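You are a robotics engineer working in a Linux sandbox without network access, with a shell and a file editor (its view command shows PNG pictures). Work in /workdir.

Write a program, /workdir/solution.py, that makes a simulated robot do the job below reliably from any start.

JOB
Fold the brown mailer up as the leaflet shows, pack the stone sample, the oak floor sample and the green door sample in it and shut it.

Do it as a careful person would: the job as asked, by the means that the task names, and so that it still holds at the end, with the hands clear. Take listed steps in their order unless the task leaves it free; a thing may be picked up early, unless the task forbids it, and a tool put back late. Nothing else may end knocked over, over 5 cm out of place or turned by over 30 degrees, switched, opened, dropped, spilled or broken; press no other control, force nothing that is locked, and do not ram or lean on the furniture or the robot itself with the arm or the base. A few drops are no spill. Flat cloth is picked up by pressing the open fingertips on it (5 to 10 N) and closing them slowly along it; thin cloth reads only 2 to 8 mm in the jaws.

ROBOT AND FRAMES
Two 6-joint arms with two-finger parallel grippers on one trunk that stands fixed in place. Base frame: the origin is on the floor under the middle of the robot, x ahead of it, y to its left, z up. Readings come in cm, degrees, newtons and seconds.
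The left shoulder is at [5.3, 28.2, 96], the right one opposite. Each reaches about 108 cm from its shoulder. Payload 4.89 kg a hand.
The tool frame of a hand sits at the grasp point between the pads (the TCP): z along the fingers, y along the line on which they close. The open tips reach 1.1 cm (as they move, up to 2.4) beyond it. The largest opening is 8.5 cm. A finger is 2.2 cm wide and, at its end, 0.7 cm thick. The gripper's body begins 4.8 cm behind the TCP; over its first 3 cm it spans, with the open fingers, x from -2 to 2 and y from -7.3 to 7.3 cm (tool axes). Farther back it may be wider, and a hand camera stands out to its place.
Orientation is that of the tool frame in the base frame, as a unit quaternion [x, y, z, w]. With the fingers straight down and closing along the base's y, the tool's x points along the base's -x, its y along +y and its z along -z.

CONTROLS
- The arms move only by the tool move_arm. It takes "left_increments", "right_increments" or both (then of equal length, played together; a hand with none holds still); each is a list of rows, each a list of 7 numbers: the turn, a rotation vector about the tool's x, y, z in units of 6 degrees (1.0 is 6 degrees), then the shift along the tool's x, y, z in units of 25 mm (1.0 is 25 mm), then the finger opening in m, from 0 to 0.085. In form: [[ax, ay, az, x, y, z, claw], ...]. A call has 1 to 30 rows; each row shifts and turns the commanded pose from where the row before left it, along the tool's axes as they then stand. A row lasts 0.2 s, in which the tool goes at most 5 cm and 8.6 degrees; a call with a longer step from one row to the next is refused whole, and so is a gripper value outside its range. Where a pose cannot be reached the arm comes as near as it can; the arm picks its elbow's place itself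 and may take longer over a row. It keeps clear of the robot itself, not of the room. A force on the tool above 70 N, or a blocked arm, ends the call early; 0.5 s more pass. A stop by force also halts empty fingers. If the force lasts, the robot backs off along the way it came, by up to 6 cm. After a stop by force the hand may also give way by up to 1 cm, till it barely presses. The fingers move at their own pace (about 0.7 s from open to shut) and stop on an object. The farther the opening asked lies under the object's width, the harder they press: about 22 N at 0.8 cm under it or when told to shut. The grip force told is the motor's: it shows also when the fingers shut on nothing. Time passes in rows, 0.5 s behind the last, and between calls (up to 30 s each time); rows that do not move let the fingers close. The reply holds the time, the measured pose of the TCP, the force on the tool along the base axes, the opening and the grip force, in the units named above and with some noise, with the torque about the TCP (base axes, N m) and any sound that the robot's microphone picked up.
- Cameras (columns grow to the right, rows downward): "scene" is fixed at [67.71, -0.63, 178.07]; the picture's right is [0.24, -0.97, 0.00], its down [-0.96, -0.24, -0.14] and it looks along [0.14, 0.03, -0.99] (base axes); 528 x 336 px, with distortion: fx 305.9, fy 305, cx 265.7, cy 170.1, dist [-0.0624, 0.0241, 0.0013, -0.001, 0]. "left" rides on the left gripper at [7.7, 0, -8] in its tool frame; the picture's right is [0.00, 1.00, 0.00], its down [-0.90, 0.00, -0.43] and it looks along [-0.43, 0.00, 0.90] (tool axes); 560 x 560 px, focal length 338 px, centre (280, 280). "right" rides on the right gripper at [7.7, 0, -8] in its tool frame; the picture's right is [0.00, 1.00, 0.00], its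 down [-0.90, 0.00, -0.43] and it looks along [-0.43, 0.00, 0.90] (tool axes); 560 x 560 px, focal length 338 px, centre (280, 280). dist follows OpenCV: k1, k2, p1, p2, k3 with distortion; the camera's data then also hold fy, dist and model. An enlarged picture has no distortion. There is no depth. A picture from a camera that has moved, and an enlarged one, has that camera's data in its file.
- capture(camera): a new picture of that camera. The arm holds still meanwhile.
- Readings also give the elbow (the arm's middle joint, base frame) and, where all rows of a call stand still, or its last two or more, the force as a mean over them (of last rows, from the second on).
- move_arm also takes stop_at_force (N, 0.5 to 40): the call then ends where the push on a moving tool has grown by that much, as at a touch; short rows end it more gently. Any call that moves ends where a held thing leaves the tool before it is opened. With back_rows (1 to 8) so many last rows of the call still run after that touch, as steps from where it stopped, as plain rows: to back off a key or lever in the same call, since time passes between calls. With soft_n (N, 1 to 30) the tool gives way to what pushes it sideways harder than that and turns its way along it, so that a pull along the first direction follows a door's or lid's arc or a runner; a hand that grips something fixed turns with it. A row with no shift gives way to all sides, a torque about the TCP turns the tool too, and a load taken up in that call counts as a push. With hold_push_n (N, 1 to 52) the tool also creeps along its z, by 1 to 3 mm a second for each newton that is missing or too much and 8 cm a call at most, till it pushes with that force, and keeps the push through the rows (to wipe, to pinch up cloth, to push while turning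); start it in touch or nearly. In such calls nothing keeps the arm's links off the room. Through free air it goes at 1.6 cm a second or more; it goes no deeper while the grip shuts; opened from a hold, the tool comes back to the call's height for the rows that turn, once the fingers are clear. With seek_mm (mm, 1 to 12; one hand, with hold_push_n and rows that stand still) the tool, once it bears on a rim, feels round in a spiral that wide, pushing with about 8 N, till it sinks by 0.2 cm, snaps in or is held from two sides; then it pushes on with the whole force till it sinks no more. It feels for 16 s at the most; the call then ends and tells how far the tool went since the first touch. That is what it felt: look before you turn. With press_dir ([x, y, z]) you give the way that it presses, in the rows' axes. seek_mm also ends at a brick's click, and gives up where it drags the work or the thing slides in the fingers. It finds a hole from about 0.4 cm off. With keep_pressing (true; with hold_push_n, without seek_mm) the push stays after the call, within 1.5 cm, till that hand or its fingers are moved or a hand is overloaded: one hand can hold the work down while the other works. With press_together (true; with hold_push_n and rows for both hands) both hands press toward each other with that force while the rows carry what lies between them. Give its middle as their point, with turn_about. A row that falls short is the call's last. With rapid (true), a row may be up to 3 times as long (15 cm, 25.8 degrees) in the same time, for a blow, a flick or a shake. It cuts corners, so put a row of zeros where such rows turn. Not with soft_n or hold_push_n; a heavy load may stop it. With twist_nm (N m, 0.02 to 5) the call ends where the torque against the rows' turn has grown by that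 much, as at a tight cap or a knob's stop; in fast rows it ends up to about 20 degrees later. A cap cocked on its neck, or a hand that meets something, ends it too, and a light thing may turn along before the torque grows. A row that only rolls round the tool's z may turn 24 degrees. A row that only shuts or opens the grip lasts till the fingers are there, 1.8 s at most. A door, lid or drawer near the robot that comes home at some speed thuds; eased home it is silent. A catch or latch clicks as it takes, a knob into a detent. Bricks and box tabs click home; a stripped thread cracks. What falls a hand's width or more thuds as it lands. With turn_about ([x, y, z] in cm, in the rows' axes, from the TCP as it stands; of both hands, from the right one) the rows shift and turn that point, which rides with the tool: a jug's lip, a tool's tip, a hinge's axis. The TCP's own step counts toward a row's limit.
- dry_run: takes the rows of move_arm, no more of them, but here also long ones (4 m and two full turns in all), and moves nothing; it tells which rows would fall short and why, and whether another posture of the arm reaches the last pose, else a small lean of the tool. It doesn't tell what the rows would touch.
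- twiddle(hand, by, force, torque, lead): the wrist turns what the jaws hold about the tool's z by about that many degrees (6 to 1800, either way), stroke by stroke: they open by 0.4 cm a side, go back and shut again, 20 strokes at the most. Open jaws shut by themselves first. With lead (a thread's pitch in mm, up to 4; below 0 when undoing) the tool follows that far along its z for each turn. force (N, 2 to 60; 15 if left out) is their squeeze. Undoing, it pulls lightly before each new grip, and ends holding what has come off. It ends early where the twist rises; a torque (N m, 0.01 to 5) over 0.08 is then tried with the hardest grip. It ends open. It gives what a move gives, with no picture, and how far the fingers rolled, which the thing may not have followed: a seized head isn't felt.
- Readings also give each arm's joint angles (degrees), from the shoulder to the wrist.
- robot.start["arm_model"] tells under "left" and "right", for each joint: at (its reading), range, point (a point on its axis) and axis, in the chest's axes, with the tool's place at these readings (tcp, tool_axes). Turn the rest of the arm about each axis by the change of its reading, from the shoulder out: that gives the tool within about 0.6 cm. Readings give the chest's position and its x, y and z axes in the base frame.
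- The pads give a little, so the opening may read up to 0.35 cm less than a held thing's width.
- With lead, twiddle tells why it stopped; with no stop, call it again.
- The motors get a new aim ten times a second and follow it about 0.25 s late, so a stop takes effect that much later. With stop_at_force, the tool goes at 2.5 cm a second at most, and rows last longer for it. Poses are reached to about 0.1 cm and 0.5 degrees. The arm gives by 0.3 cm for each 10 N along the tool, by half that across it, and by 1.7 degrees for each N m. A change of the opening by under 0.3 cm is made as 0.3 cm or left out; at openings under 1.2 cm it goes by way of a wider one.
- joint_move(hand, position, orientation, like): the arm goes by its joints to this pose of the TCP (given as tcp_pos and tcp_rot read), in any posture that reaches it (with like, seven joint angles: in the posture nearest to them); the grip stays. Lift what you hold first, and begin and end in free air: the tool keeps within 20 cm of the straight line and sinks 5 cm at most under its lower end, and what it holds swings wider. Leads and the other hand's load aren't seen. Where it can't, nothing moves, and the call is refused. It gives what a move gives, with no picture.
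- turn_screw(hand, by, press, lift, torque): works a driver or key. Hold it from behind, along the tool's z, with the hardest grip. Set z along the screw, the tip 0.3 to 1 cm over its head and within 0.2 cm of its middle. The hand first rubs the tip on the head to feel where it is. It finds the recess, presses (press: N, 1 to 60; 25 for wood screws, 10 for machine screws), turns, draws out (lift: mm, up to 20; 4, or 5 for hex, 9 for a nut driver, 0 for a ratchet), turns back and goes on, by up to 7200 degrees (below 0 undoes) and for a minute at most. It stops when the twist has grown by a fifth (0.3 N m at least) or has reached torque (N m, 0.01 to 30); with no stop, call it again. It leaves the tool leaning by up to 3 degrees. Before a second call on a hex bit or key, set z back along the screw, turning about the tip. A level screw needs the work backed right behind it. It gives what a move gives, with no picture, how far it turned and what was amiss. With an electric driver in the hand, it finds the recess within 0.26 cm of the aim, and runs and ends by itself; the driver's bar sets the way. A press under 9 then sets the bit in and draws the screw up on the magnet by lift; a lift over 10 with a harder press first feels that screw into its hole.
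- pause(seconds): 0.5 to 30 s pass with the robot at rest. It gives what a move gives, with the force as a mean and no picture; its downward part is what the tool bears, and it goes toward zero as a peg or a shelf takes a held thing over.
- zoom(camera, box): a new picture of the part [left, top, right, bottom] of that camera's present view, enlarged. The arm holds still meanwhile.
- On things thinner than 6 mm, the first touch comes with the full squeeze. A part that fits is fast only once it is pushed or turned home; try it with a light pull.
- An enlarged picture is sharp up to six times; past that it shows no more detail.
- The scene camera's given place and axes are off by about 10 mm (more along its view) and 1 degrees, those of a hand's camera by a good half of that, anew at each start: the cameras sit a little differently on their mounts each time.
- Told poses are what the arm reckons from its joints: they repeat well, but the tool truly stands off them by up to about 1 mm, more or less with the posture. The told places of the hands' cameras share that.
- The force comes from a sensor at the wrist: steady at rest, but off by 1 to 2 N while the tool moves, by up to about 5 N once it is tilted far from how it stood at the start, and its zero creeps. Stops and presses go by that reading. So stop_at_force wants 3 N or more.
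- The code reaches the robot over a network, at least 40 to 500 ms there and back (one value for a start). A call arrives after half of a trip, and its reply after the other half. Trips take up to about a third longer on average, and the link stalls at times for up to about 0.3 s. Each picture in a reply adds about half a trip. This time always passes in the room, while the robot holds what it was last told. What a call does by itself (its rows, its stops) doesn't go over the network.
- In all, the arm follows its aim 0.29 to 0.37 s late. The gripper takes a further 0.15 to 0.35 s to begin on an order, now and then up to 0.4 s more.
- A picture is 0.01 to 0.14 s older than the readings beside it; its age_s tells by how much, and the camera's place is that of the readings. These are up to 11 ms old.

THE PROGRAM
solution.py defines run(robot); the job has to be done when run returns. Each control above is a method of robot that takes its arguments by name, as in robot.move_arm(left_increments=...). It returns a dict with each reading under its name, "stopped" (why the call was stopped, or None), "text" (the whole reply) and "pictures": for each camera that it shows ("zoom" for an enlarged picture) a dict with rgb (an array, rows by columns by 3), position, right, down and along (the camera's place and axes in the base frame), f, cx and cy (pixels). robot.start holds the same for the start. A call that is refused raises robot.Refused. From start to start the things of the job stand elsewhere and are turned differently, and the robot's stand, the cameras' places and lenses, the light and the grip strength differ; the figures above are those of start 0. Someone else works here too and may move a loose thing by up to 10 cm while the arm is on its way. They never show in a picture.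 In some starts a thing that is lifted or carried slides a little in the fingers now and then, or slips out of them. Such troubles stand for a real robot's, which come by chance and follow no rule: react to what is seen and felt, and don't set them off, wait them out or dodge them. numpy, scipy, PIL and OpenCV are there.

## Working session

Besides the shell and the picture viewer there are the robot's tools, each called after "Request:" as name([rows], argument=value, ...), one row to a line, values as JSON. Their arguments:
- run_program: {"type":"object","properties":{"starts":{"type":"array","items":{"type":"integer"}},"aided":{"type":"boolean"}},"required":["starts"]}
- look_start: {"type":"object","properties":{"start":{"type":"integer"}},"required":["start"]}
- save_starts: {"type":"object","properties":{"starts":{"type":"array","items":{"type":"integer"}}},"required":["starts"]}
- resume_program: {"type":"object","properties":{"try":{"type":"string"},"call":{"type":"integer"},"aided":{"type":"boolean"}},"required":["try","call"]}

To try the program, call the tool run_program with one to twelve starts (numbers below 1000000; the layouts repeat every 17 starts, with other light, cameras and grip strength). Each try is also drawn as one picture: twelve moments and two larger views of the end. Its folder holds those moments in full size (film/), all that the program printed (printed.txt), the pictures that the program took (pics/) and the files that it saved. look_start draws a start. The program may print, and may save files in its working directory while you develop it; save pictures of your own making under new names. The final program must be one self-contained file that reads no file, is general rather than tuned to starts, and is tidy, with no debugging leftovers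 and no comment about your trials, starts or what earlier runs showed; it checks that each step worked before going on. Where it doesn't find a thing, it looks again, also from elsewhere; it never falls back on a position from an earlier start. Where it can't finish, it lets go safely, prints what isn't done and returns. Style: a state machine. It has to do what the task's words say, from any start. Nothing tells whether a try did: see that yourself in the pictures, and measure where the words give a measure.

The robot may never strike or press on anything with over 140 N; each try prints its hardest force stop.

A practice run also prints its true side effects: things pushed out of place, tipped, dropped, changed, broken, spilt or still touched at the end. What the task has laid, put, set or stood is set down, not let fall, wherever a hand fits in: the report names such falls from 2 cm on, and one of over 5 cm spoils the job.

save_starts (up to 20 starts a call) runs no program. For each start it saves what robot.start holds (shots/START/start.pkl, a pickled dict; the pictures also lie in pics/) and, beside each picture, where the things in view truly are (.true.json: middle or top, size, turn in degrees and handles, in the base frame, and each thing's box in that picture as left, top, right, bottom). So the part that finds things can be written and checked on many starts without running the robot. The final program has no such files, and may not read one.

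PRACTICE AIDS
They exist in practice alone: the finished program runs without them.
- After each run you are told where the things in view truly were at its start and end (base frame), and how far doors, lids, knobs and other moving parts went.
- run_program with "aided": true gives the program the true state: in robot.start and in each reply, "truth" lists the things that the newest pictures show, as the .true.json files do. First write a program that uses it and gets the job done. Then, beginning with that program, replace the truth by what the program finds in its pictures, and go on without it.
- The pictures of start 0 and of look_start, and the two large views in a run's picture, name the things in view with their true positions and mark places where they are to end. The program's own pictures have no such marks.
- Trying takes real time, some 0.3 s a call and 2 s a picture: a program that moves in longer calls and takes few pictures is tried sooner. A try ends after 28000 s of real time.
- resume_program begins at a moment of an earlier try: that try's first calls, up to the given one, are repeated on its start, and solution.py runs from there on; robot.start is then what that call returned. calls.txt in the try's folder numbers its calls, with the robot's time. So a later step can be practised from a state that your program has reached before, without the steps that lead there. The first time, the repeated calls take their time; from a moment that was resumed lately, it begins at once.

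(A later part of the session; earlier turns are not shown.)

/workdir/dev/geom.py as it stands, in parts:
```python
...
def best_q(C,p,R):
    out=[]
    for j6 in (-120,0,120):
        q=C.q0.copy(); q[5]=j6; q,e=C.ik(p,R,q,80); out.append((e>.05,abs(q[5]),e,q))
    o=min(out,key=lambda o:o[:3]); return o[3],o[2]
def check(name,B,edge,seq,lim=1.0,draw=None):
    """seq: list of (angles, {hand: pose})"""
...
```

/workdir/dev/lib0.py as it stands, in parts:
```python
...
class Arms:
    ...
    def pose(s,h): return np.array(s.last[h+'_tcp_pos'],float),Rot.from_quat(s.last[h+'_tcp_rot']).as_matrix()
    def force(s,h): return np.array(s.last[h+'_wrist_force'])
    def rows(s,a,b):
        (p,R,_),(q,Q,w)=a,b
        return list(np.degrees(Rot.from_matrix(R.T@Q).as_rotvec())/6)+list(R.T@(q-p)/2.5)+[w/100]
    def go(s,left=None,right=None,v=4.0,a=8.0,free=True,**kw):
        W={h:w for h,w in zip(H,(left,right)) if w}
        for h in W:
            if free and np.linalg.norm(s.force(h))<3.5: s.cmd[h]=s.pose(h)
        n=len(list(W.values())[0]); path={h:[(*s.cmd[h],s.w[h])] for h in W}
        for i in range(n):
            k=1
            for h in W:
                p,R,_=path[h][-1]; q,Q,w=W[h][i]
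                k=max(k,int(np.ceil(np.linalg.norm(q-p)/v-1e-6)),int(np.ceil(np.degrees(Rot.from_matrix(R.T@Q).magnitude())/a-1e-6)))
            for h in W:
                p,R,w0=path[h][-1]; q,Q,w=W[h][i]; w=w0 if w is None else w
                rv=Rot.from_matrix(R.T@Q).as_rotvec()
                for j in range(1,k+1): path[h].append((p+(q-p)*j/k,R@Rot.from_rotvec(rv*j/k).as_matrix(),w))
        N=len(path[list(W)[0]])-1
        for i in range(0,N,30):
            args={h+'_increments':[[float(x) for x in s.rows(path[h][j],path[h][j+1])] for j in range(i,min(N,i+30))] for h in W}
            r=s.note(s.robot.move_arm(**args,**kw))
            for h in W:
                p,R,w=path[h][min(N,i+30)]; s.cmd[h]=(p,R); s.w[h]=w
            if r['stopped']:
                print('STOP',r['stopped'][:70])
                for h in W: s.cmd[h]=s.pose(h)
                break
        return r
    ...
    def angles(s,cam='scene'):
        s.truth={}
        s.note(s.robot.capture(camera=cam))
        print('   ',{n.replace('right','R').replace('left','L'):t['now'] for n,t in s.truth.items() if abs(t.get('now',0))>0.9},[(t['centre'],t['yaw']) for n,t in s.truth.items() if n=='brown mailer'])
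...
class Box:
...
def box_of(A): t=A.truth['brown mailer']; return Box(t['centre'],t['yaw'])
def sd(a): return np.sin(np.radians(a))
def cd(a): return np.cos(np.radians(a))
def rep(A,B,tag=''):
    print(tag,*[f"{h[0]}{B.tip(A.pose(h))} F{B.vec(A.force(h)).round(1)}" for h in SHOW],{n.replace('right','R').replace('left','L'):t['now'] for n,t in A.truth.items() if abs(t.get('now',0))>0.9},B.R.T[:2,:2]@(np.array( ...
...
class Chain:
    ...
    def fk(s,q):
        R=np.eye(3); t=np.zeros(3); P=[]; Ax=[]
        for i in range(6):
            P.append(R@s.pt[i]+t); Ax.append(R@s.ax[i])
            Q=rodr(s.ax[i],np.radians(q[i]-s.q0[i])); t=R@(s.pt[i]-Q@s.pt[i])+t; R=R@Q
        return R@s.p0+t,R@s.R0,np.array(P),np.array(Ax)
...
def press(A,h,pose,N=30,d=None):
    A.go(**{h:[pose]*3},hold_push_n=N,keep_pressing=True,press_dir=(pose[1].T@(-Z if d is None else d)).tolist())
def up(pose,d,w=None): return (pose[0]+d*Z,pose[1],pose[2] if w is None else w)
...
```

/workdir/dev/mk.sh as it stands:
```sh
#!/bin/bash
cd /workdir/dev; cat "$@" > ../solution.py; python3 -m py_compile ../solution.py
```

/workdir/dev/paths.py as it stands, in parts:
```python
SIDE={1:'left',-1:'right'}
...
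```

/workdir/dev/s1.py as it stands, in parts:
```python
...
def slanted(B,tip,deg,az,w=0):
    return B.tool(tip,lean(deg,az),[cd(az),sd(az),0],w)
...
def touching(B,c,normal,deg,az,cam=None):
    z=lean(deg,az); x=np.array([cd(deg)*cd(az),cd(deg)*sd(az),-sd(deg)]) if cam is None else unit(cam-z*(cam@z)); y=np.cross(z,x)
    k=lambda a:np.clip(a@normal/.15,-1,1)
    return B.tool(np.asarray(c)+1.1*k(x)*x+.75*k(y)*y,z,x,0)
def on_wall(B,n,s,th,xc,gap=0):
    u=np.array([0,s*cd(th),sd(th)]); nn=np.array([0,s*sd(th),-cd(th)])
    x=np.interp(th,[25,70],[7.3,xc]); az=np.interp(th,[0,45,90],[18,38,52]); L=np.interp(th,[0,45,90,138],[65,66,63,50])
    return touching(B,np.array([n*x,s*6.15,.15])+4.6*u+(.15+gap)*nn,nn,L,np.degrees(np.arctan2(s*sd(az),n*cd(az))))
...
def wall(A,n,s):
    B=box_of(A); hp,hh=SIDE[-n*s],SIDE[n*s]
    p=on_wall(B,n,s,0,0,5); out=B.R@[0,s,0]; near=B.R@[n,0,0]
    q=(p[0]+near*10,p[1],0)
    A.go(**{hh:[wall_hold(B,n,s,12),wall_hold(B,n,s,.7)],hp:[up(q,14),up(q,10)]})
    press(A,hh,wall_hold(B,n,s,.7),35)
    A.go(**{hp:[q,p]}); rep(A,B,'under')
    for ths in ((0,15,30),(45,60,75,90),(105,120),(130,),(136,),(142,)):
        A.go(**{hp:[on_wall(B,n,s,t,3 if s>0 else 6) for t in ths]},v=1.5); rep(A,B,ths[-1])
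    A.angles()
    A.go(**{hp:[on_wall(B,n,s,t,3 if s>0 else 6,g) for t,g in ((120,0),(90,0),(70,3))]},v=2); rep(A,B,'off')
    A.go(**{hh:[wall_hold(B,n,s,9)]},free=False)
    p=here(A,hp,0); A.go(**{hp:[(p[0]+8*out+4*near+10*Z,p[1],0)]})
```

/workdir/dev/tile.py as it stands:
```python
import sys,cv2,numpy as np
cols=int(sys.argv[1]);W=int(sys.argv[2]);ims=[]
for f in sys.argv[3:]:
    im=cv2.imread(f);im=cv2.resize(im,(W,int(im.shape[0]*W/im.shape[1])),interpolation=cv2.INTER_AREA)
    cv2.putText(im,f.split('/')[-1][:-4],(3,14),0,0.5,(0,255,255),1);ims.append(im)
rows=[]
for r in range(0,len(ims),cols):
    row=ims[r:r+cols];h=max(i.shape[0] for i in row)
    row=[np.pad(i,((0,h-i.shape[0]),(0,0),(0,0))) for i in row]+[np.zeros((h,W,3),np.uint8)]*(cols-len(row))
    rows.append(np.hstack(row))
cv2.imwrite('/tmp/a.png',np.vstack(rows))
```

Request:
run_program(starts=[14], aided=true)

```text
start 14: the program ran to its end; ended at 64 s after 40 calls; force stops 1, the hardest at 131 N; side effects: none; picture: runs/018_start14/film.png
truly, at the start (base frame, cm): brown mailer middle [88.9, 8.2, 74.1], turned 101.0 degrees; stone sample middle [67.0, 38.3, 74.9], turned 35.0 degrees; brown mailer inside top [88.5, 8.1, 74.3], turned 101.0 degrees; oak floor sample middle [72.9, -37.1, 74.8], turned 125.0 degrees; green door sample middle [77.8, 42.3, 74.8], turned 27.0 degrees; brown mailer left lid wing middle [72.9, -6.3, 74.1], turned to 0.0 degrees (shut 90.0, open 0.0); brown mailer tuck flap middle [62.2, 2.8, 74.1], turned to -0.0 degrees (shut 90.0, open 0.0); brown mailer lid middle [70.8, 4.5, 74.1], turned to -0.0 degrees (shut 90.0, open 0.0); brown mailer right lid wing middle [68.6, 15.3, 74.1], turned to 0.0 degrees (shut 90.0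, open 0.0); brown mailer left back ear middle [82.3, -5.7, 74.1], turned to 0.0 degrees (shut 90.0, open 0.0); brown mailer right back ear middle [77.5, 18.3, 74.1], turned to 0.0 degrees (shut 90.0, open 0.0); brown mailer right inner wall middle [85.0, 27.7, 74.1], turned to 0.0 degrees (shut 90.0, open 0.0); brown mailer right wall top middle [85.7, 24.3, 74.1], turned to 0.0 degrees (shut 90.0, open 0.0); brown mailer right outer wall middle [86.3, 20.9, 74.1], turned to 0.0 degrees (shut 90.0, open 0.0); brown mailer back wall middle [79.8, 6.3, 74.1], turned to -0.0 degrees (shut 90.0, open 0.0); brown mailer left inner wall middle [92.8, -11.4, 74.1], turned to 0.0 degrees (shut 90.0, open 0.0)
truly, at the end (base frame, cm): brown mailer middle [62.4, 0.4, 74.2], turned 177.0 degrees; stone sample middle [67.0, 38.3, 74.9], turned 35.0 degrees; brown mailer inside top [62.3, 0.0, 74.3], turned 177.0 degrees; oak floor sample middle [72.9, -37.1, 74.8], turned 125.0 degrees; green door sample middle [77.8, 42.3, 74.8], turned 27.0 degrees; brown mailer back wall middle [61.9, -8.9, 74.1], turned to -0.0 degrees (shut 90.0, open 0.0); brown mailer left outer wall middle [75.3, -0.3, 74.2], turned to 0.1 degrees (shut 90.0, open 0.0); brown mailer front wall middle [62.8, 9.6, 74.2], turned to 0.1 degrees (shut 90.0, open 0.0); brown mailer left back ear middle [74.1, -9.4, 74.2], turned to 0.1 degrees (shut 90.0, open 0.0); brown mailer left wall top middle [78.8, -0.5, 74.2], turned to -0.1 degrees (shut 90.0, open 0.0); brown mailer left front ear middle [75.1, 8.9, 74.2], turned to 0.0 degrees (shut 90.0, open 0.0); brown mailer right outer wall middle [49.4, 1.0, 74.1], turned to -0.3 degrees (shut 90.0, open 0.0); brown mailer right back ear middle [49.7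, -8.2, 74.2], turned to 0.1 degrees (shut 90.0, open 0.0); brown mailer lid middle [61.4, -18.1, 74.2], turned to 0.0 degrees (shut 90.0, open 0.0); brown mailer left inner wall middle [82.2, -0.7, 74.2], turned to -0.1 degrees (shut 90.0, open 0.0); brown mailer right front ear middle [50.6, 10.2, 74.2], turned to 0.0 degrees (shut 90.0, open 0.0)
truly, parts that move: brown mailer left lid wing turns from 90 (shut) to 0 (open) degrees: 0 at the start, 0 to 0.1 on the way, 0.1 at the end; brown mailer tuck flap turns from 90 (shut) to 0 (open) degrees: -0 at the start, -0 to -0 on the way, 0 at the end; brown mailer lid turns from 90 (shut) to 0 (open) degrees: -0 at the start, -0 to -0 on the way, 0 at the end; brown mailer right lid wing turns from 90 (shut) to 0 (open) degrees: 0 at the start, -12.5 to 0.1 on the way, -1.6 at the end; brown mailer left back ear turns from 90 (shut) to 0 (open) degrees: 0 at the start, 0 to 0.1 on the way, 0.1 at the end; brown mailer right back ear turns from 90 (shut) to 0 (open) degrees: 0 at the start, 0 to 0.1 on the way, 0.1 at the end; brown mailer right inner wall turns from 90 (shut) to 0 (open) degrees: 0 at the start, 0 to 0 on the way, 0 at the end; brown mailer right wall top turns from 90 (shut) to 0 (open) degrees: 0 at the start, 0 to 0 on the way, 0 at the end
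    {} [([88.9, 8.2, 74.1], 101.0)]
slide [-21.51 -13.06   0.  ] 79.0
slide [-1.18 -1.9   0.  ] 28.0
slide [-0.39 -0.21  0.  ] 3.0
    {} [([62.2, 0.2, 74.2], 177.0)]
STOP stopped in row 5 (left hand): the force on the tool passed its limit a
under l[ 0.95 -4.69  1.  ] F[-1.  -1.3  1.1] r[16.89 11.31  8.35] F[ 2.3 -0.3  1.7] {} [ 0.01 -0.1 ]
30 l[ 0.96 -4.7   1.01] F[-1.7 -0.3  0.3] r[16.75 11.34  8.23] F[ 2.3 -0.4  2.2] {} [ 0.01 -0.1 ]
90 l[ 0.98 -4.74  1.01] F[-1.3 -1.3 -0.8] r[16.28 11.2   7.98] F[ 2.4 -0.5  1.9] {} [ 0.01 -0.1 ]
120 l[ 0.96 -4.74  1.02] F[-1.9 -1.  -1.5] r[2.37 4.38 4.34] F[ 2.2 -2.2  1.4] {} [ 0.01 -0.1 ]
130 l[ 0.97 -4.74  1.02] F[-1.9 -1.1 -1.8] r[2.08 3.27 4.54] F[ 1.8 -2.7  1.6] {} [ 0.01 -0.1 ]
136 l[ 0.97 -4.75  1.01] F[-2.1 -1.1 -1.7] r[2.04 2.85 4.28] F[ 2.3 -1.6  1.5] {} [ 0.01 -0.1 ]
142 l[ 0.96 -4.74  1.01] F[-1.5 -1.5 -0.6] r[1.9  2.49 3.95] F[ 2.2 -1.9  1.4] {} [ 0.01 -0.1 ]
    {} [([62.2, 0.3, 74.2], 177.0)]
off l[ 0.98 -4.76  1.11] F[-0.5 -1.8  1.4] r[ 2.9  11.6   2.52] F[ 1.8 -2.9  5.1] {'R lid wing': -12.5} [ 0.01 -0.1 ]
    {'R lid wing': -1.6} [([62.3, 0.3, 74.2], 177.0)]
under l[ 17.   -10.61   8.09] F[-3.1  0.4 -2.5] r[-2.    2.53  0.67] F[ 8.1  7.8 36.2] {'R lid wing': -1.6} [0. 0.]
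30 l[ 16.32 -10.57  15.39] F[-3.5  0.  -2.7] r[-2.01  2.52  0.67] F[ 8.   7.6 35.8] {'R lid wing': -1.6} [0. 0.]
90 l[15.05 -6.57 17.76] F[-3.5 -1.  -2.9] r[-2.01  2.51  0.67] F[ 7.3  7.5 35.1] {'R lid wing': -1.6} [0. 0.]
120 l[14.9  -3.75 18.25] F[-2.8 -0.7 -2.9] r[-2.02  2.51  0.67] F[ 7.2  6.8 35.7] {'R lid wing': -1.6} [0. 0.]
130 l[14.57 -2.6  18.44] F[-2.9 -0.7 -2.8] r[-2.02  2.5   0.67] F[ 6.9  6.7 35.7] {'R lid wing': -1.6} [0. 0.]
136 l[14.52 -2.3  18.2 ] F[-2.9 -1.  -2.8] r[-2.02  2.5   0.67] F[ 7.4  6.7 35.7] {'R lid wing': -1.6} [0. 0.]
142 l[14.63 -1.86 17.79] F[-2.4 -1.  -2.5] r[-2.03  2.5   0.67] F[ 7.3  6.8 35.8] {'R lid wing': -1.6} [0. 0.]
    {} [([62.3, 0.3, 74.1], 177.0)]
off l[ 14.96 -11.03  16.47] F[-3.2 -0.3 -2.7] r[-2.04  2.49  0.67] F[ 6.7  6.8 35.1] {} [0. 0.]
    {} [([62.4, 0.4, 74.2], 177.0)]
```

```bash
cd /workdir; cat runs/018_start14/calls.txt | sed -n 9,18p; ls runs/018_start14/film | tr '\n' ' '; python3 dev/tile.py 3 480 runs/018_start14/film/0[3-8]*.png
cat > dev/e4.py <<'E'
def probe(A,h,way):
    P=[(*A.pose(h),0)]+way
    r=A.robot.dry_run(**{h+'_increments':[[float(x) for x in A.rows(a,b)] for a,b in zip(P,P[1:])]})
    return r
def run(robot):
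    A=Arms(robot); B=box_of(A) if 'brown mailer' in A.truth else None
    B=Box([61.5,0],180)
    p=on_wall(B,1,1,0,0,5); q=(p[0]+[-10,0,0],p[1],0)
    r=probe(A,'right',[up(q,20),up(q,12),q,p,on_wall(B,1,1,0,3),on_wall(B,1,1,30,3),on_wall(B,1,1,60,3)]); print({k:v for k,v in r.items() if k!='text'}); print(r['text'])
    for L,az in ((65,45),(55,18),(55,60),(55,90),(45,0)):
        p=slanted(B,[7.3,10.7,-2],L,az); q=slanted(B,[7.3+6*cd(az),10.7+6*sd(az),-5],L,az)
        print(L,az,probe(A,'right',[up(q,20),q,p])['text'][:300])
E
dev/mk.sh lib0.py paths.py s1.py e4.py
```

```text
9 20.6 s move_arm
10 21.7 s move_arm
11 23.0 s move_arm
12 23.1 s capture
13 26.8 s move_arm
14 28.2 s move_arm
15 29.1 s move_arm
16 30.0 s move_arm
17 30.9 s move_arm
18 34.1 s move_arm
00_0s.png 01_0s.png 02_16s.png 03_22s.png 04_23s.png 05_34s.png 06_37s.png 07_48s.png 08_54s.png 09_58s.png 10_64s.png 11_64s.png 
```

View /tmp/a.png

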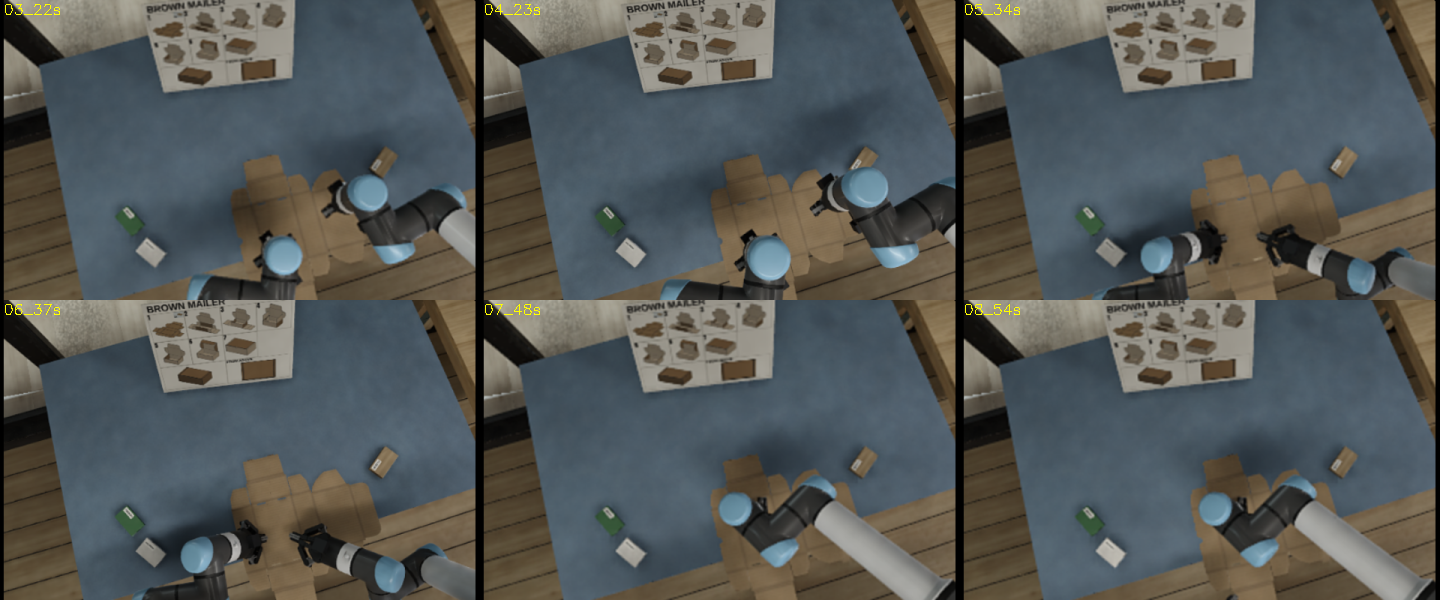

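Request:
run_program(starts=[14])

```text
start 14: the program ran to its end; ended at 1 s after 6 calls; force stops 0; side effects: none; picture: runs/019_start14/film.png
truly, at the start (base frame, cm): brown mailer middle [88.9, 8.2, 74.1], turned 101.0 degrees; stone sample middle [67.0, 38.3, 74.9], turned 35.0 degrees; brown mailer inside top [88.5, 8.1, 74.3], turned 101.0 degrees; oak floor sample middle [72.9, -37.1, 74.8], turned 125.0 degrees; green door sample middle [77.8, 42.3, 74.8], turned 27.0 degrees; brown mailer left lid wing middle [72.9, -6.3, 74.1], turned to 0.0 degrees (shut 90.0, open 0.0); brown mailer tuck flap middle [62.2, 2.8, 74.1], turned to -0.0 degrees (shut 90.0, open 0.0); brown mailer lid middle [70.8, 4.5, 74.1], turned to -0.0 degrees (shut 90.0, open 0.0); brown mailer right lid wing middle [68.6, 15.3, 74.1], turned to 0.0 degrees (shut 90.0, open 0.0); brown mailer left back ear middle [82.3, -5.7, 74.1], turned to 0.0 degrees (shut 90.0, open 0.0); brown mailer right back ear middle [77.5, 18.3, 74.1], turned to 0.0 degrees (shut 90.0, open 0.0); brown mailer right inner wall middle [85.0, 27.7, 74.1], turned to 0.0 degrees (shut 90.0, open 0.0); brown mailer right wall top middle [85.7, 24.3, 74.1], turned to 0.0 degrees (shut 90.0, open 0.0); brown mailer right outer wall middle [86.3, 20.9, 74.1], turned to 0.0 degrees (shut 90.0, open 0.0); brown mailer back wall middle [79.8, 6.3, 74.1], turned to -0.0 degrees (shut 90.0, open 0.0); brown mailer left inner wall middle [92.8, -11.4, 74.1], turned to 0.0 degrees (shut 90.0, open 0.0)
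truly, at the end (base frame, cm): brown mailer middle [88.9, 8.2, 74.1], turned 101.0 degrees; stone sample middle [67.0, 38.3, 74.9], turned 35.0 degrees; brown mailer inside top [88.5, 8.1, 74.3], turned 101.0 degrees; oak floor sample middle [72.9, -37.1, 74.8], turned 125.0 degrees; green door sample middle [77.8, 42.3, 74.8], turned 27.0 degrees; brown mailer left lid wing middle [72.9, -6.3, 74.1], turned to 0.0 degrees (shut 90.0, open 0.0); brown mailer tuck flap middle [62.2, 2.8, 74.1], turned to -0.0 degrees (shut 90.0, open 0.0); brown mailer lid middle [70.8, 4.5, 74.1], turned to -0.0 degrees (shut 90.0, open 0.0); brown mailer right lid wing middle [68.6, 15.3, 74.1], turned to 0.0 degrees (shut 90.0, open 0.0); brown mailer left back ear middle [82.3, -5.7, 74.1], turned to 0.0 degrees (shut 90.0, open 0.0); brown mailer right back ear middle [77.5, 18.3, 74.1], turned to 0.0 degrees (shut 90.0, open 0.0); brown mailer right inner wall middle [85.0, 27.7, 74.1], turned to 0.0 degrees (shut 90.0, open 0.0); brown mailer right wall top middle [85.7, 24.3, 74.1], turned to 0.0 degrees (shut 90.0, open 0.0); brown mailer right outer wall middle [86.3, 20.9, 74.1], turned to 0.0 degrees (shut 90.0, open 0.0); brown mailer back wall middle [79.8, 6.3, 74.1], turned to -0.0 degrees (shut 90.0, open 0.0); brown mailer left inner wall middle [92.8, -11.4, 74.1], turned to 0.0 degrees (shut 90.0, open 0.0)
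truly, parts that move: brown mailer left lid wing turns from 90 (shut) to 0 (open) degrees: 0 at the start, 0 to 0 on the way, 0 at the end; brown mailer tuck flap turns from 90 (shut) to 0 (open) degrees: -0 at the start, -0 to -0 on the way, -0 at the end; brown mailer lid turns from 90 (shut) to 0 (open) degrees: -0 at the start, -0 to -0 on the way, -0 at the end; brown mailer right lid wing turns from 90 (shut) to 0 (open) degrees: 0 at the start, 0 to 0 on the way, 0 at the end; brown mailer left back ear turns from 90 (shut) to 0 (open) degrees: 0 at the start, 0 to 0 on the way, 0 at the end; brown mailer right back ear turns from 90 (shut) to 0 (open) degrees: 0 at the start, 0 to 0 on the way, 0 at the end; brown mailer right inner wall turns from 90 (shut) to 0 (open) degrees: 0 at the start, 0 to 0 on the way, 0 at the end; brown mailer right wall top turns from 90 (shut) to 0 (open) degrees: 0 at the start, 0 to 0 on the way, 0 at the end
{'stopped': None, 'right hand would fall short': "row 2, 3, 4, 5, 6, 7 (row 2: the arm would meet the robot's body; short by 3.9 cm and 0.0 degrees; another posture of the arm reaches the last pose)", 'pictures': {}}
right hand would fall short: row 2, 3, 4, 5, 6, 7 (row 2: the arm would meet the robot's body; short by 3.9 cm and 0.0 degrees; another posture of the arm reaches the last pose)
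65 45 every row is in reach
55 18 every row is in reach
55 60 every row is in reach
55 90 every row is in reach
45 0 every row is in reach
```

```bash
cd /workdir
python3 - <<'E'
s=open('dev/lib0.py').read()
s=s.replace("""                break
        return r""","""                break
            for h in W:
                e=np.linalg.norm(s.pose(h)[0]-s.cmd[h][0])
                if e>1.5+np.linalg.norm(s.force(h))/20 and 'hold_push_n' not in kw: raise RuntimeError(f'{h} fell short by {e:.1f} at {s.pose(h)[0]} {r["text"][:150]}')
        return r""")
s=s.replace("A.go(**{h:[pose]*3},hold_push_n=N,keep_pressing=True,press_dir=(pose[1].T@(-Z if d is None else d)).tolist())",
"pose=(*A.pose(h),None); A.go(**{h:[pose]*3},hold_push_n=N,keep_pressing=True,press_dir=(pose[1].T@(-Z if d is None else d)).tolist())")
open('dev/lib0.py','w').write(s)
s=open('dev/s1.py').read()
s=s.replace("[65,66,63,50]","[64,64,60,50]").replace("[18,38,52]","[47,48,55]")
s=s.replace("p=on_wall(B,n,s,0,0,5)","p=on_wall(B,n,s,0,0,9 if s>0 else 3)").replace("q=(p[0]+near*10,p[1],0)","q=(p[0]+near*9+out*9,p[1],0)").replace("hp:[up(q,14),up(q,10)]","hp:[up(q,22),up(q,14)]")
s=s.replace("for ths in ((0,15,30),","A.go(**{hp:[on_wall(B,n,s,0,0)]},v=1.5); rep(A,B,0)\n    for ths in ((15,30),")
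open('dev/s1.py','w').write(s)
E
cat > dev/e4.py <<'E'
def run(robot):
    global SHOW; SHOW=['left','right']
    A=Arms(robot); A.angles('scene'); edge=57
    wall(A,1,1); A.angles()
    wall(A,1,-1); A.angles()
E
dev/mk.sh lib0.py paths.py s1.py e4.py
```

```text
(no output)
```

Request:
resume_program(try="018_start14", call=12, aided=true)

```text
start 14: the program crashed; ended at 27 s after 2 calls; force stops 0; side effects: none; picture: runs/020_start14/film.png
truly, at the start (base frame, cm): brown mailer middle [88.9, 8.2, 74.1], turned 101.0 degrees; stone sample middle [67.0, 38.3, 74.9], turned 35.0 degrees; brown mailer inside top [88.5, 8.1, 74.3], turned 101.0 degrees; oak floor sample middle [72.9, -37.1, 74.8], turned 125.0 degrees; green door sample middle [77.8, 42.3, 74.8], turned 27.0 degrees; brown mailer left lid wing middle [72.9, -6.3, 74.1], turned to 0.0 degrees (shut 90.0, open 0.0); brown mailer tuck flap middle [62.2, 2.8, 74.1], turned to -0.0 degrees (shut 90.0, open 0.0); brown mailer lid middle [70.8, 4.5, 74.1], turned to -0.0 degrees (shut 90.0, open 0.0); brown mailer right lid wing middle [68.6, 15.3, 74.1], turned to 0.0 degrees (shut 90.0, open 0.0); brown mailer left back ear middle [82.3, -5.7, 74.1], turned to 0.0 degrees (shut 90.0, open 0.0); brown mailer right back ear middle [77.5, 18.3, 74.1], turned to 0.0 degrees (shut 90.0, open 0.0); brown mailer right inner wall middle [85.0, 27.7, 74.1], turned to 0.0 degrees (shut 90.0, open 0.0); brown mailer right wall top middle [85.7, 24.3, 74.1], turned to 0.0 degrees (shut 90.0, open 0.0); brown mailer right outer wall middle [86.3, 20.9, 74.1], turned to 0.0 degrees (shut 90.0, open 0.0); brown mailer back wall middle [79.8, 6.3, 74.1], turned to -0.0 degrees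 (shut 90.0, open 0.0); brown mailer left inner wall middle [92.8, -11.4, 74.1], turned to 0.0 degrees (shut 90.0, open 0.0)
truly, at the end (base frame, cm): brown mailer middle [62.2, 0.2, 74.2], turned 177.0 degrees; stone sample middle [67.0, 38.3, 74.9], turned 35.0 degrees; brown mailer inside top [62.2, -0.2, 74.3], turned 177.0 degrees; oak floor sample middle [72.9, -37.1, 74.8], turned 125.0 degrees; green door sample middle [77.8, 42.3, 74.8], turned 27.0 degrees; brown mailer right lid wing middle [50.3, -17.8, 74.2], turned to 0.1 degrees (shut 90.0, open 0.0); brown mailer front wall middle [62.6, 9.5, 74.2], turned to 0.1 degrees (shut 90.0, open 0.0); brown mailer right back ear middle [49.5, -8.3, 74.2], turned to 0.1 degrees (shut 90.0, open 0.0); brown mailer right front ear middle [50.4, 10.0, 74.2], turned to 0.0 degrees (shut 90.0, open 0.0); brown mailer right outer wall middle [49.2, 0.9, 74.1], turned to -0.3 degrees (shut 90.0, open 0.0); brown mailer left front ear middle [74.9, 8.8, 74.2], turned to 0.1 degrees (shut 90.0, open 0.0); brown mailer lid middle [61.3, -18.2, 74.2], turned to -0.0 degrees (shut 90.0, open 0.0); brown mailer back wall middle [61.7, -9.1, 74.2], turned to -0.0 degrees (shut 90.0, open 0.0); brown mailer left outer wall middle [75.2, -0.4, 74.2], turned to 0.0 degrees (shut 90.0, open 0.0); brown mailer tuck flap middle [60.9, -27.0, 74.2], turned to 0.0 degrees (shut 90.0, open 0.0); brown mailer right wall top middle [45.7, 1.0, 74.1], turned to 0.0 degrees (shut 90.0, open 0.0)
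truly, parts that move: brown mailer left lid wing turns from 90 (shut) to 0 (open) degrees: 0 at the start, 0 to 0.1 on the way, 0.1 at the end; brown mailer tuck flap turns from 90 (shut) to 0 (open) degrees: -0 at the start, -0 to -0 on the way, 0 at the end; brown mailer lid turns from 90 (shut) to 0 (open) degrees: -0 at the start, -0 to -0 on the way, -0 at the end; brown mailer right lid wing turns from 90 (shut) to 0 (open) degrees: 0 at the start, 0 to 0.1 on the way, 0.1 at the end; brown mailer left back ear turns from 90 (shut) to 0 (open) degrees: 0 at the start, 0 to 0.1 on the way, 0.1 at the end; brown mailer right back ear turns from 90 (shut) to 0 (open) degrees: 0 at the start, 0 to 0.1 on the way, 0.1 at the end; brown mailer right inner wall turns from 90 (shut) to 0 (open) degrees: 0 at the start, 0 to 0 on the way, 0 at the end; brown mailer right wall top turns from 90 (shut) to 0 (open) degrees: 0 at the start, 0 to 0 on the way, 0 at the end
    {} [([62.2, 0.2, 74.2], 177.0)]
Traceback (most recent call last):
  File "solution.py", line 179, in run
    wall(A,1,1); A.angles()
    ~~~~^^^^^^^
  File "solution.py", line 166, in wall
    A.go(**{hh:[wall_hold(B,n,s,12),wall_hold(B,n,s,.7)],hp:[up(q,22),up(q,14)]})
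    ~~~~^^^^^^^^^^^^^^^^^^^^^^^^^^^^^^^^^^^^^^^^^^^^^^^^^^^^^^^^^^^^^^^^^^^^^^^^^
  File "solution.py", line 50, in go
    if e>1.5+np.linalg.norm(s.force(h))/20 and 'hold_push_n' not in kw: raise RuntimeError(f'{h} fell short by {e:.1f} at {s.pose(h)[0]} {r["text"][:150]}')
                                                                        ^^^^^^^^^^^^^^^^^^^^^^^^^^^^^^^^^^^^^^^^^^^^^^^^^^^^^^^^^^^^^^^^^^^^^^^^^^^^^^^^^^^^
RuntimeError: left fell short by 11.5 at [61.32  6.15 88.75] clock: 26.7
left_tcp_pos: [61.32, 6.15, 88.75]
left_tcp_rot: [0.648, 0.702, -0.216, 0.203]
left_wrist_force: [2.1, 0.8, -1.9]
left_torque: [-0.23, 0.2
```

```bash
cd /workdir; cat > /tmp/c2.py <<'E'
for f in ('lib0','geom','paths','s1'): exec(open(f'/workdir/dev/{f}.py').read())
C=CH['right']; print(C.lim.tolist())
B=Box([62.2,.2],177)
p=on_wall(B,1,1,0,0,9); out=B.R@[0,1,0]; near=B.R@[1,0,0]; q=(p[0]+near*9+out*9,p[1],0)
for P in (up(q,22),up(q,14),q,p,on_wall(B,1,1,0,0)):
    j,e=best_q(C,*P[:2]); print(P[0],j,round(e,2),C.fk(j)[2][2:5].round(0).tolist())
print('tuck hook')
for L,az in ((55,90),(55,70),(60,50)):
  for t in ([7.3,33,8],[7.3,27.5,-3],[7,22,-3],[7,19,12]):
    P=slanted(B,t,L,az); j,e=best_q(C,*P[:2]); print(L,az,t,j,round(e,2))
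E
python3 /tmp/c2.py
```

```text
[[-170.0, 170.0], [-95.0, 112.0], [2.0, 164.0], [-66.0, 273.0], [-170.0, 170.0], [-175.0, 175.0]]
[ 43.05 -20.45  87.02] [-20.13  50.13 164.   256.36  36.03 -42.11] 0.24 [[37.0, -53.0, 123.0], [16.0, -45.0, 91.0], [21.0, -33.0, 91.0]]
[ 43.05 -20.45  79.02] [-20.13  74.21 156.89 272.92  36.03 -42.11] 0.0 [[45.0, -55.0, 108.0], [16.0, -45.0, 83.0], [20.0, -33.0, 83.0]]
[ 43.05 -20.45  65.02] [-20.14  95.79 138.74 273.    36.02 -42.13] 1.09 [[46.0, -56.0, 92.0], [16.0, -45.0, 69.0], [20.0, -33.0, 69.0]]
[ 52.51 -11.93  65.02] [  2.86  80.39 123.39 260.86  53.75 -20.96] 0.0 [[48.0, -39.0, 103.0], [32.0, -40.0, 67.0], [31.0, -27.0, 67.0]]
[ 52.51 -11.93  74.02] [  2.86  65.97 132.96 256.01  53.75 -20.96] 0.0 [[45.0, -39.0, 113.0], [32.0, -40.0, 76.0], [31.0, -27.0, 76.0]]
tuck hook
55 90 [7.3, 33, 8] [ -31.06   21.72  124.81  112.66   43.7  -132.89] 0.0
55 90 [7.3, 27.5, -3] [ -24.73   39.09  127.38  138.6    40.46 -124.8 ] 0.0
55 90 [7, 22, -3] [ -17.95   40.96  127.7   148.46   37.68 -114.95] 0.0
55 90 [7, 19, 12] [ -14.23   18.49  127.32  130.27   36.54 -109.09] 0.0
55 70 [7.3, 33, 8] [ -34.57   18.46  139.59  142.07   36.63 -109.64] 0.0
55 70 [7.3, 27.5, -3] [-27.09  44.49 139.65 178.33  35.21 -97.11] 0.01
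55 70 [7, 22, -3] [-18.94  48.57 138.18 192.54  35.21 -82.94] 0.0
55 70 [7, 19, 12] [-14.47  19.81 140.27 172.04  35.9  -75.35] 0.0
60 50 [7.3, 33, 8] [-37.34  30.23 152.5  192.44  30.48 -78.78] 0.0
60 50 [7.3, 27.5, -3] [-27.92  63.82 144.17 232.25  33.26 -61.68] 0.0
60 50 [7, 22, -3] [-17.58  65.54 140.17 242.35  38.54 -46.45] 0.01
60 50 [7, 19, 12] [-11.98  32.64 147.33 221.73  42.09 -39.74] 0.01
```

```bash
cd /workdir; python3 - <<'E'
s=open('dev/s1.py').read()
s=s[:s.index('def on_wall')]
s+='''def azim(n,s,az): return np.degrees(np.arctan2(s*sd(az),n*cd(az)))
def on_wall(B,n,s,th,gap=0):
    u=np.array([0,s*cd(th),sd(th)]); nn=np.array([0,s*sd(th),-cd(th)])
    x=np.interp(th,[30,75],[7.3,2 if s>0 else 5.5]); L=np.interp(th,[45,138],[55,45])
    return touching(B,np.array([n*x,s*6.15,.15])+4.6*u+(.15+gap)*nn,nn,L,azim(n,s,62))
def wall_hold(B,n,s,z):
    return slanted(B,[n*1,-4.7,z+.65],36,-90) if s>0 else slanted(B,[-n*2,2.5,z+.4],20,-90-n*25)
def hook_way(B,n,s):
    P=lambda x,y,z:slanted(B,[n*x,s*y,z],55,azim(n,s,62))
    if s>0: return [P(11.5,30,7),P(11.5,30,-3),P(7.3,22.3,-3)],[P(7.3,22,0),P(7.3,20.5,6),P(6,16,11),P(5,12.5,8),on_wall(B,n,s,60)]
    return [P(10,16,7),P(10,16,-3),P(7.6,11,-3)],[P(7.6,10.8,0),on_wall(B,n,s,30),on_wall(B,n,s,45),on_wall(B,n,s,60)]
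def wall(A,n,s):
    B=box_of(A); hp,hh=SIDE[-n*s],SIDE[n*s]
    under,lift=hook_way(B,n,s)
    A.go(**{hh:[wall_hold(B,n,s,12),wall_hold(B,n,s,.7)],hp:[up(under[0],5),under[0]]})
    press(A,hh,None,35)
    A.go(**{hp:under[1:]},v=3); rep(A,B,'under')
    for p in lift: A.go(**{hp:[p]},v=2); rep(A,B,'lift')
    for ths in ((75,90),(105,120),(130,),(136,),(142,)):
        A.go(**{hp:[on_wall(B,n,s,t) for t in ths]},v=1.5); rep(A,B,ths[-1])
    A.angles()
    A.go(**{hp:[on_wall(B,n,s,t,g) for t,g in ((120,0),(90,0),(70,3))]},v=2); rep(A,B,'off')
    A.go(**{hh:[wall_hold(B,n,s,9)]},free=False)
    A.go(**{hp:[slanted(B,[n*5,s*20,10],25,azim(n,s,75))]})
'''
open('dev/s1.py','w').write(s)
E
cat > /tmp/c1.py <<'E'
for f in ('lib0','geom','paths','s1'): exec(open(f'/workdir/dev/{f}.py').read())
for edge in (57,67):
    B=Box([edge+4.5,0],180); print('== edge',edge)
    for s,nm,hp,hh,a0 in ((1,'back','right','left',{}),(-1,'front','left','right',{'back':80})):
        u,l=hook_way(B,1,s); hd=wall_hold(B,1,s,.3)
        check(nm+' hook',B,edge,[(a0,{hp:p,hh:hd}) for p in u],lim=1.5)
        check(nm,B,edge,[({**a0,nm:t},{hp:on_wall(B,1,s,t),hh:hd}) for t in range(60,141,10)],lim=.6)
E
python3 /tmp/c1.py; dev/mk.sh lib0.py paths.py s1.py e4.py
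```

```text
== edge 57
back hook {'l.pad-base': (0.0, 0), 'l.pad-front': (0.43, 0), 'r.pad-lid': (-0.05, 2), 'r.pad-tuck': (-0.05, 2), 'r.pad-wing1': (0.31, 2), 'r.link-table': (1.36, 2), 'r.link-lid': (-0.06, 2), 'r.link-tuck': (-0.15, 2), 'r.link-wing1': (-0.01, 2), 'r.body-tuck': (1.33, 2)}
     left elbow>=110 J4 155..155 J5 54..54 J6 -79..-79
     right elbow>=140 J4 158..202 J5 36..36 J6 -102..-76
back {'r.pad-back': (-0.01, 7), 'r.pad-lid': (0.26, 8), 'r.link-lid': (0.37, 0), 'r.link-wing1': (0.33, 0), 'r.body-lid': (-0.15, 0), 'r.body-tuck': (0.48, 0), 'r.body-wing1': (0.6, 0), 'l.pad-base': (0.0, 0), 'l.pad-front': (0.43, 0), 'l.body-lid': (0.03, 8), 'l.body-tuck': (-0.15, 8)}
     left elbow>=110 J4 155..155 J5 54..54 J6 -79..-79
     right elbow>=120 J4 193..207 J5 45..57 J6 -48..-41
front hook {'r.pad-base': (0.02, 0), 'r.wrist-tuck': (0.17, 0), 'l.pad-front': (0.2, 2), 'l.pad-fear1': (0.37, 2), 'l.link-front': (0.03, 2), 'l.link-fear1': (-0.13, 2)}
     left elbow>=134 J4 202..222 J5 38..42 J6 -62..-50
     right elbow>=69 J4 105..105 J5 102..102 J6 145..145
front {'l.pad-front': (-0.01, 7), 'r.pad-base': (0.02, 0), 'r.wrist-tuck': (0.17, 0), 'r.link-front': (0.13, 8)}
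     left elbow>=125 J4 197..210 J5 45..57 J6 -48..-40
     right elbow>=69 J4 105..105 J5 102..102 J6 145..145
== edge 67
back hook {'l.pad-base': (0.0, 0), 'l.pad-front': (0.43, 0), 'r.pad-lid': (-0.05, 2), 'r.pad-tuck': (-0.05, 2), 'r.pad-wing1': (0.31, 2), 'r.link-table': (1.36, 2), 'r.link-lid': (-0.06, 2), 'r.link-tuck': (-0.15, 2), 'r.link-wing1': (-0.01, 2), 'r.body-tuck': (1.33, 2)}
     left elbow>=92 J4 144..144 J5 54..54 J6 -81..-81
     right elbow>=124 J4 164..192 J5 35..37 J6 -88..-69
back {'r.pad-back': (-0.01, 7), 'r.pad-lid': (0.26, 8), 'r.link-lid': (0.37, 0), 'r.link-wing1': (0.33, 0), 'r.body-lid': (-0.15, 0), 'r.body-tuck': (0.48, 0), 'r.body-wing1': (0.6, 0), 'l.pad-base': (0.0, 0), 'l.pad-front': (0.43, 0), 'l.body-lid': (0.03, 8), 'l.body-tuck': (-0.15, 8)}
     left elbow>=92 J4 144..144 J5 54..54 J6 -81..-81
     right elbow>=104 J4 181..194 J5 45..56 J6 -48..-43
front hook {'r.pad-base': (0.02, 0), 'r.wrist-tuck': (0.19, 0), 'l.pad-front': (0.2, 2), 'l.pad-fear1': (0.37, 2), 'l.link-front': (0.03, 2), 'l.link-fear1': (-0.13, 2)}
     left elbow>=119 J4 192..207 J5 39..43 J6 -58..-50
     right elbow>=45 J4 93..93 J5 103..103 J6 142..142
front {'l.pad-front': (-0.01, 7), 'r.pad-base': (0.02, 0), 'r.wrist-tuck': (0.19, 0), 'r.link-front': (0.13, 8)}
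     left elbow>=110 J4 185..197 J5 45..56 J6 -48..-42
     right elbow>=45 J4 93..93 J5 103..103 J6 142..142
```

Request:
resume_program(try="018_start14", call=12, aided=true)

```text
start 14: the program crashed; ended at 46 s after 17 calls; force stops 0; side effects: none; picture: runs/021_start14/film.png
truly, at the start (base frame, cm): brown mailer middle [88.9, 8.2, 74.1], turned 101.0 degrees; stone sample middle [67.0, 38.3, 74.9], turned 35.0 degrees; brown mailer inside top [88.5, 8.1, 74.3], turned 101.0 degrees; oak floor sample middle [72.9, -37.1, 74.8], turned 125.0 degrees; green door sample middle [77.8, 42.3, 74.8], turned 27.0 degrees; brown mailer left lid wing middle [72.9, -6.3, 74.1], turned to 0.0 degrees (shut 90.0, open 0.0); brown mailer tuck flap middle [62.2, 2.8, 74.1], turned to -0.0 degrees (shut 90.0, open 0.0); brown mailer lid middle [70.8, 4.5, 74.1], turned to -0.0 degrees (shut 90.0, open 0.0); brown mailer right lid wing middle [68.6, 15.3, 74.1], turned to 0.0 degrees (shut 90.0, open 0.0); brown mailer left back ear middle [82.3, -5.7, 74.1], turned to 0.0 degrees (shut 90.0, open 0.0); brown mailer right back ear middle [77.5, 18.3, 74.1], turned to 0.0 degrees (shut 90.0, open 0.0); brown mailer right inner wall middle [85.0, 27.7, 74.1], turned to 0.0 degrees (shut 90.0, open 0.0); brown mailer right wall top middle [85.7, 24.3, 74.1], turned to 0.0 degrees (shut 90.0, open 0.0); brown mailer right outer wall middle [86.3, 20.9, 74.1], turned to 0.0 degrees (shut 90.0, open 0.0); brown mailer back wall middle [79.8, 6.3, 74.1], turned to -0.0 degrees (shut 90.0, open 0.0); brown mailer left inner wall middle [92.8, -11.4, 74.1], turned to 0.0 degrees (shut 90.0, open 0.0)
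truly, at the end (base frame, cm): brown mailer middle [63.8, 1.0, 74.1], turned -171.0 degrees; stone sample middle [67.0, 38.3, 74.9], turned 35.0 degrees; brown mailer inside top [63.9, 0.6, 74.3], turned -171.0 degrees; oak floor sample middle [72.9, -37.1, 74.8], turned 125.0 degrees; green door sample middle [77.8, 42.3, 74.8], turned 27.0 degrees; brown mailer right back ear middle [52.9, -8.2, 76.9], turned to -1.1 degrees (shut 90.0, open 0.0); brown mailer right lid wing middle [54.7, -11.6, 85.5], turned to 1.9 degrees (shut 90.0, open 0.0); brown mailer back wall middle [65.0, -6.3, 77.0], turned to 66.2 degrees (shut 90.0, open 0.0); brown mailer front wall middle [62.4, 10.2, 74.2], turned to 1.3 degrees (shut 90.0, open 0.0); brown mailer lid middle [65.6, -9.9, 85.4], turned to 0.3 degrees (shut 90.0, open 0.0); brown mailer right outer wall middle [51.0, -1.0, 74.1], turned to -0.5 degrees (shut 90.0, open 0.0); brown mailer right front ear middle [50.3, 8.2, 74.2], turned to 0.0 degrees (shut 90.0, open 0.0); brown mailer right wall top middle [47.6, -1.6, 74.1], turned to 0.0 degrees (shut 90.0, open 0.0); brown mailer left front ear middle [74.5, 12.0, 74.2], turned to 0.1 degrees (shut 90.0, open 0.0); brown mailer tuck flap middle [66.3, -14.1, 93.0], turned to -18.0 degrees (shut 90.0, open 0.0); brown mailer left outer wall middle [76.7, 3.1, 74.2], turned to 0.0 degrees (shut 90.0, open 0.0)
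truly, parts that move: brown mailer left lid wing turns from 90 (shut) to 0 (open) degrees: 0 at the start, 0 to 0.1 on the way, 0.1 at the end; brown mailer tuck flap turns from 90 (shut) to 0 (open) degrees: -0 at the start, -44.9 to -0 on the way, -18 at the end; brown mailer lid turns from 90 (shut) to 0 (open) degrees: -0 at the start, -6.4 to 6.5 on the way, 0.3 at the end; brown mailer right lid wing turns from 90 (shut) to 0 (open) degrees: 0 at the start, 0 to 14.7 on the way, 1.9 at the end; brown mailer left back ear turns from 90 (shut) to 0 (open) degrees: 0 at the start, 0 to 0.1 on the way, 0.1 at the end; brown mailer right back ear turns from 90 (shut) to 0 (open) degrees: 0 at the start, -3.1 to 0.1 on the way, -1.1 at the end; brown mailer right inner wall turns from 90 (shut) to 0 (open) degrees: 0 at the start, 0 to 0 on the way, 0 at the end; brown mailer right wall top turns from 90 (shut) to 0 (open) degrees: 0 at the start, 0 to 0 on the way, 0 at the end
57.0, 'tuck flap': -18.0, 'R lid wing': 2.4} [-1.08 -0.46]
lift l[ 0.57 -4.96  0.95] F[-5.9 -8.2 35. ] r[ 3.64 10.2   4.35] F[12.1 19.1 30.4] {'front wall': 1.6, 'back wall': 59.8, 'tuck flap': -18.0, 'R lid wing': 4.2} [-1.08 -0.46]
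90 l[ 0.46 -5.19  0.94] F[ -4.6 -12.   36.1] r[1.6 7.4 4. ] F[0.4 1.7 0.9] {'front wall': 1.3, 'back wall': 84.8, 'tuck flap': -18.0, 'R lid wing': 1.8} [-1.65 -0.99]
120 l[ 0.46 -5.17  0.94] F[ -5.3 -11.7  35.8] r[1.74 4.95 3.38] F[2.7 1.3 2.1] {'front wall': 1.3, 'back wall': 117.2, 'tuck flap': -18.0, 'R lid wing': 1.8} [-1.65 -0.99]
130 l[ 0.46 -5.17  0.94] F[ -4.9 -11.9  36.3] r[1.43 3.67 3.7 ] F[1.6 2.4 2.1] {'front wall': 1.3, 'back wall': 127.8, 'tuck flap': -18.0, 'R lid wing': 1.8} [-1.65 -0.99]
136 l[ 0.46 -5.16  0.94] F[ -5.5 -11.3  35.5] r[1.19 2.92 3.88] F[2.3 2.9 3.1] {'front wall': 1.3, 'back wall': 133.7, 'tuck flap': -18.0, 'R lid wing': 1.8} [-1.65 -0.99]
142 l[ 0.46 -5.16  0.94] F[ -5.  -12.   35.9] r[1.   2.43 3.96] F[2.4 7.8 4.7] {'lid': -3.3, 'front wall': 1.3, 'back wall': 136.3, 'tuck flap': -18.0, 'R lid wing': 1.8, 'R back ear': -2.9} [-1.65 -0.99]
    {'front wall': 1.3, 'back wall': 136.3, 'lid': -3.4, 'R back ear': -3.1, 'R lid wing': 1.8, 'tuck flap': -18.0} [([63.9, 1.1, 74.1], -171.0)]
off l[ 0.48 -5.11  0.93] F[ -4.6 -11.5  36.2] r[ 2.24 11.54  2.48] F[ 1.8 -2.8  1.8] {'front wall': 1.3, 'back wall': 66.3, 'R back ear': -1.1, 'R lid wing': 1.9, 'tuck flap': -18.0} [-1.66 -0.89]
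Traceback (most recent call last):
  File "solution.py", line 183, in run
    wall(A,1,1); A.angles()
    ~~~~^^^^^^^
  File "solution.py", line 178, in wall
    A.go(**{hh:[wall_hold(B,n,s,9)]},free=False)
    ~~~~^^^^^^^^^^^^^^^^^^^^^^^^^^^^^^^^^^^^^^^^
  File "solution.py", line 50, in go
    if e>1.5+np.linalg.norm(s.force(h))/20 and 'hold_push_n' not in kw: raise RuntimeError(f'{h} fell short by {e:.1f} at {s.pose(h)[0]} {r["text"][:150]}')
                                                                        ^^^^^^^^^^^^^^^^^^^^^^^^^^^^^^^^^^^^^^^^^^^^^^^^^^^^^^^^^^^^^^^^^^^^^^^^^^^^^^^^^^^^
RuntimeError: left fell short by 2.1 at [61.5   6.26 83.45] clock: 45.9
left_tcp_pos: [61.5, 6.26, 83.45]
left_tcp_rot: [0.691, 0.655, -0.221, 0.212]
left_wrist_force: [2.2, 1.2, -2.6]
left_torque: [-0.33, 0.28
```

```bash
cd /workdir; head -8 runs/021_start14/printed.txt | cut -c1-230; python3 dev/tile.py 3 420 runs/021_start14/film/0[3-8]*.png
```

```text
    {} [([62.2, 0.2, 74.2], 177.0)]
under l[ 0.82 -4.9   0.94] F[ 3.5 -6.8 35.7] r[ 7.33 22.41 -2.89] F[6.  1.3 4.2] {} [-0.48 -0.33]
lift l[ 0.81 -4.9   0.94] F[ 1.3 -4.  35.8] r[ 7.33 22.11 -0.07] F[3.6 0.1 0.3] {'lid': 2.1, 'back wall': 6.2, 'tuck flap': -3.6, 'R lid wing': 4.5} [-0.48 -0.33]
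lift l[ 0.79 -4.92  1.03] F[ 1.7 -4.9 37.4] r[ 7.34 20.75  6.02] F[ 5.   2.  -0.3] {'lid': 4.1, 'front wall': 7.4, 'back wall': 12.7, 'tuck flap': -15.2, 'R lid wing': 14.7, 'L outer wall': 1.5} [-0.48 -0.43]
lift l[ 0.57 -4.97  0.96] F[-2.3 -8.4 33.7] r[ 6.09 16.31 10.99] F[5.9 3.8 0.9] {'lid': -6.4, 'front wall': 2.1, 'back wall': 54.2, 'tuck flap': -44.9, 'R lid wing': 9.7} [-1.07 -0.56]
lift l[ 0.56 -4.95  0.95] F[-2.3 -7.3 33.7] r[ 5.06 12.55  7.97] F[1.7 0.1 1.6] {'lid': 6.5, 'front wall': 1.8, 'back wall': 57.0, 'tuck flap': -18.0, 'R lid wing': 2.4} [-1.08 -0.46]
lift l[ 0.57 -4.96  0.95] F[-5.9 -8.2 35. ] r[ 3.64 10.2   4.35] F[12.1 19.1 30.4] {'front wall': 1.6, 'back wall': 59.8, 'tuck flap': -18.0, 'R lid wing': 4.2} [-1.08 -0.46]
90 l[ 0.46 -5.19  0.94] F[ -4.6 -12.   36.1] r[1.6 7.4 4. ] F[0.4 1.7 0.9] {'front wall': 1.3, 'back wall': 84.8, 'tuck flap': -18.0, 'R lid wing': 1.8} [-1.65 -0.99]
```

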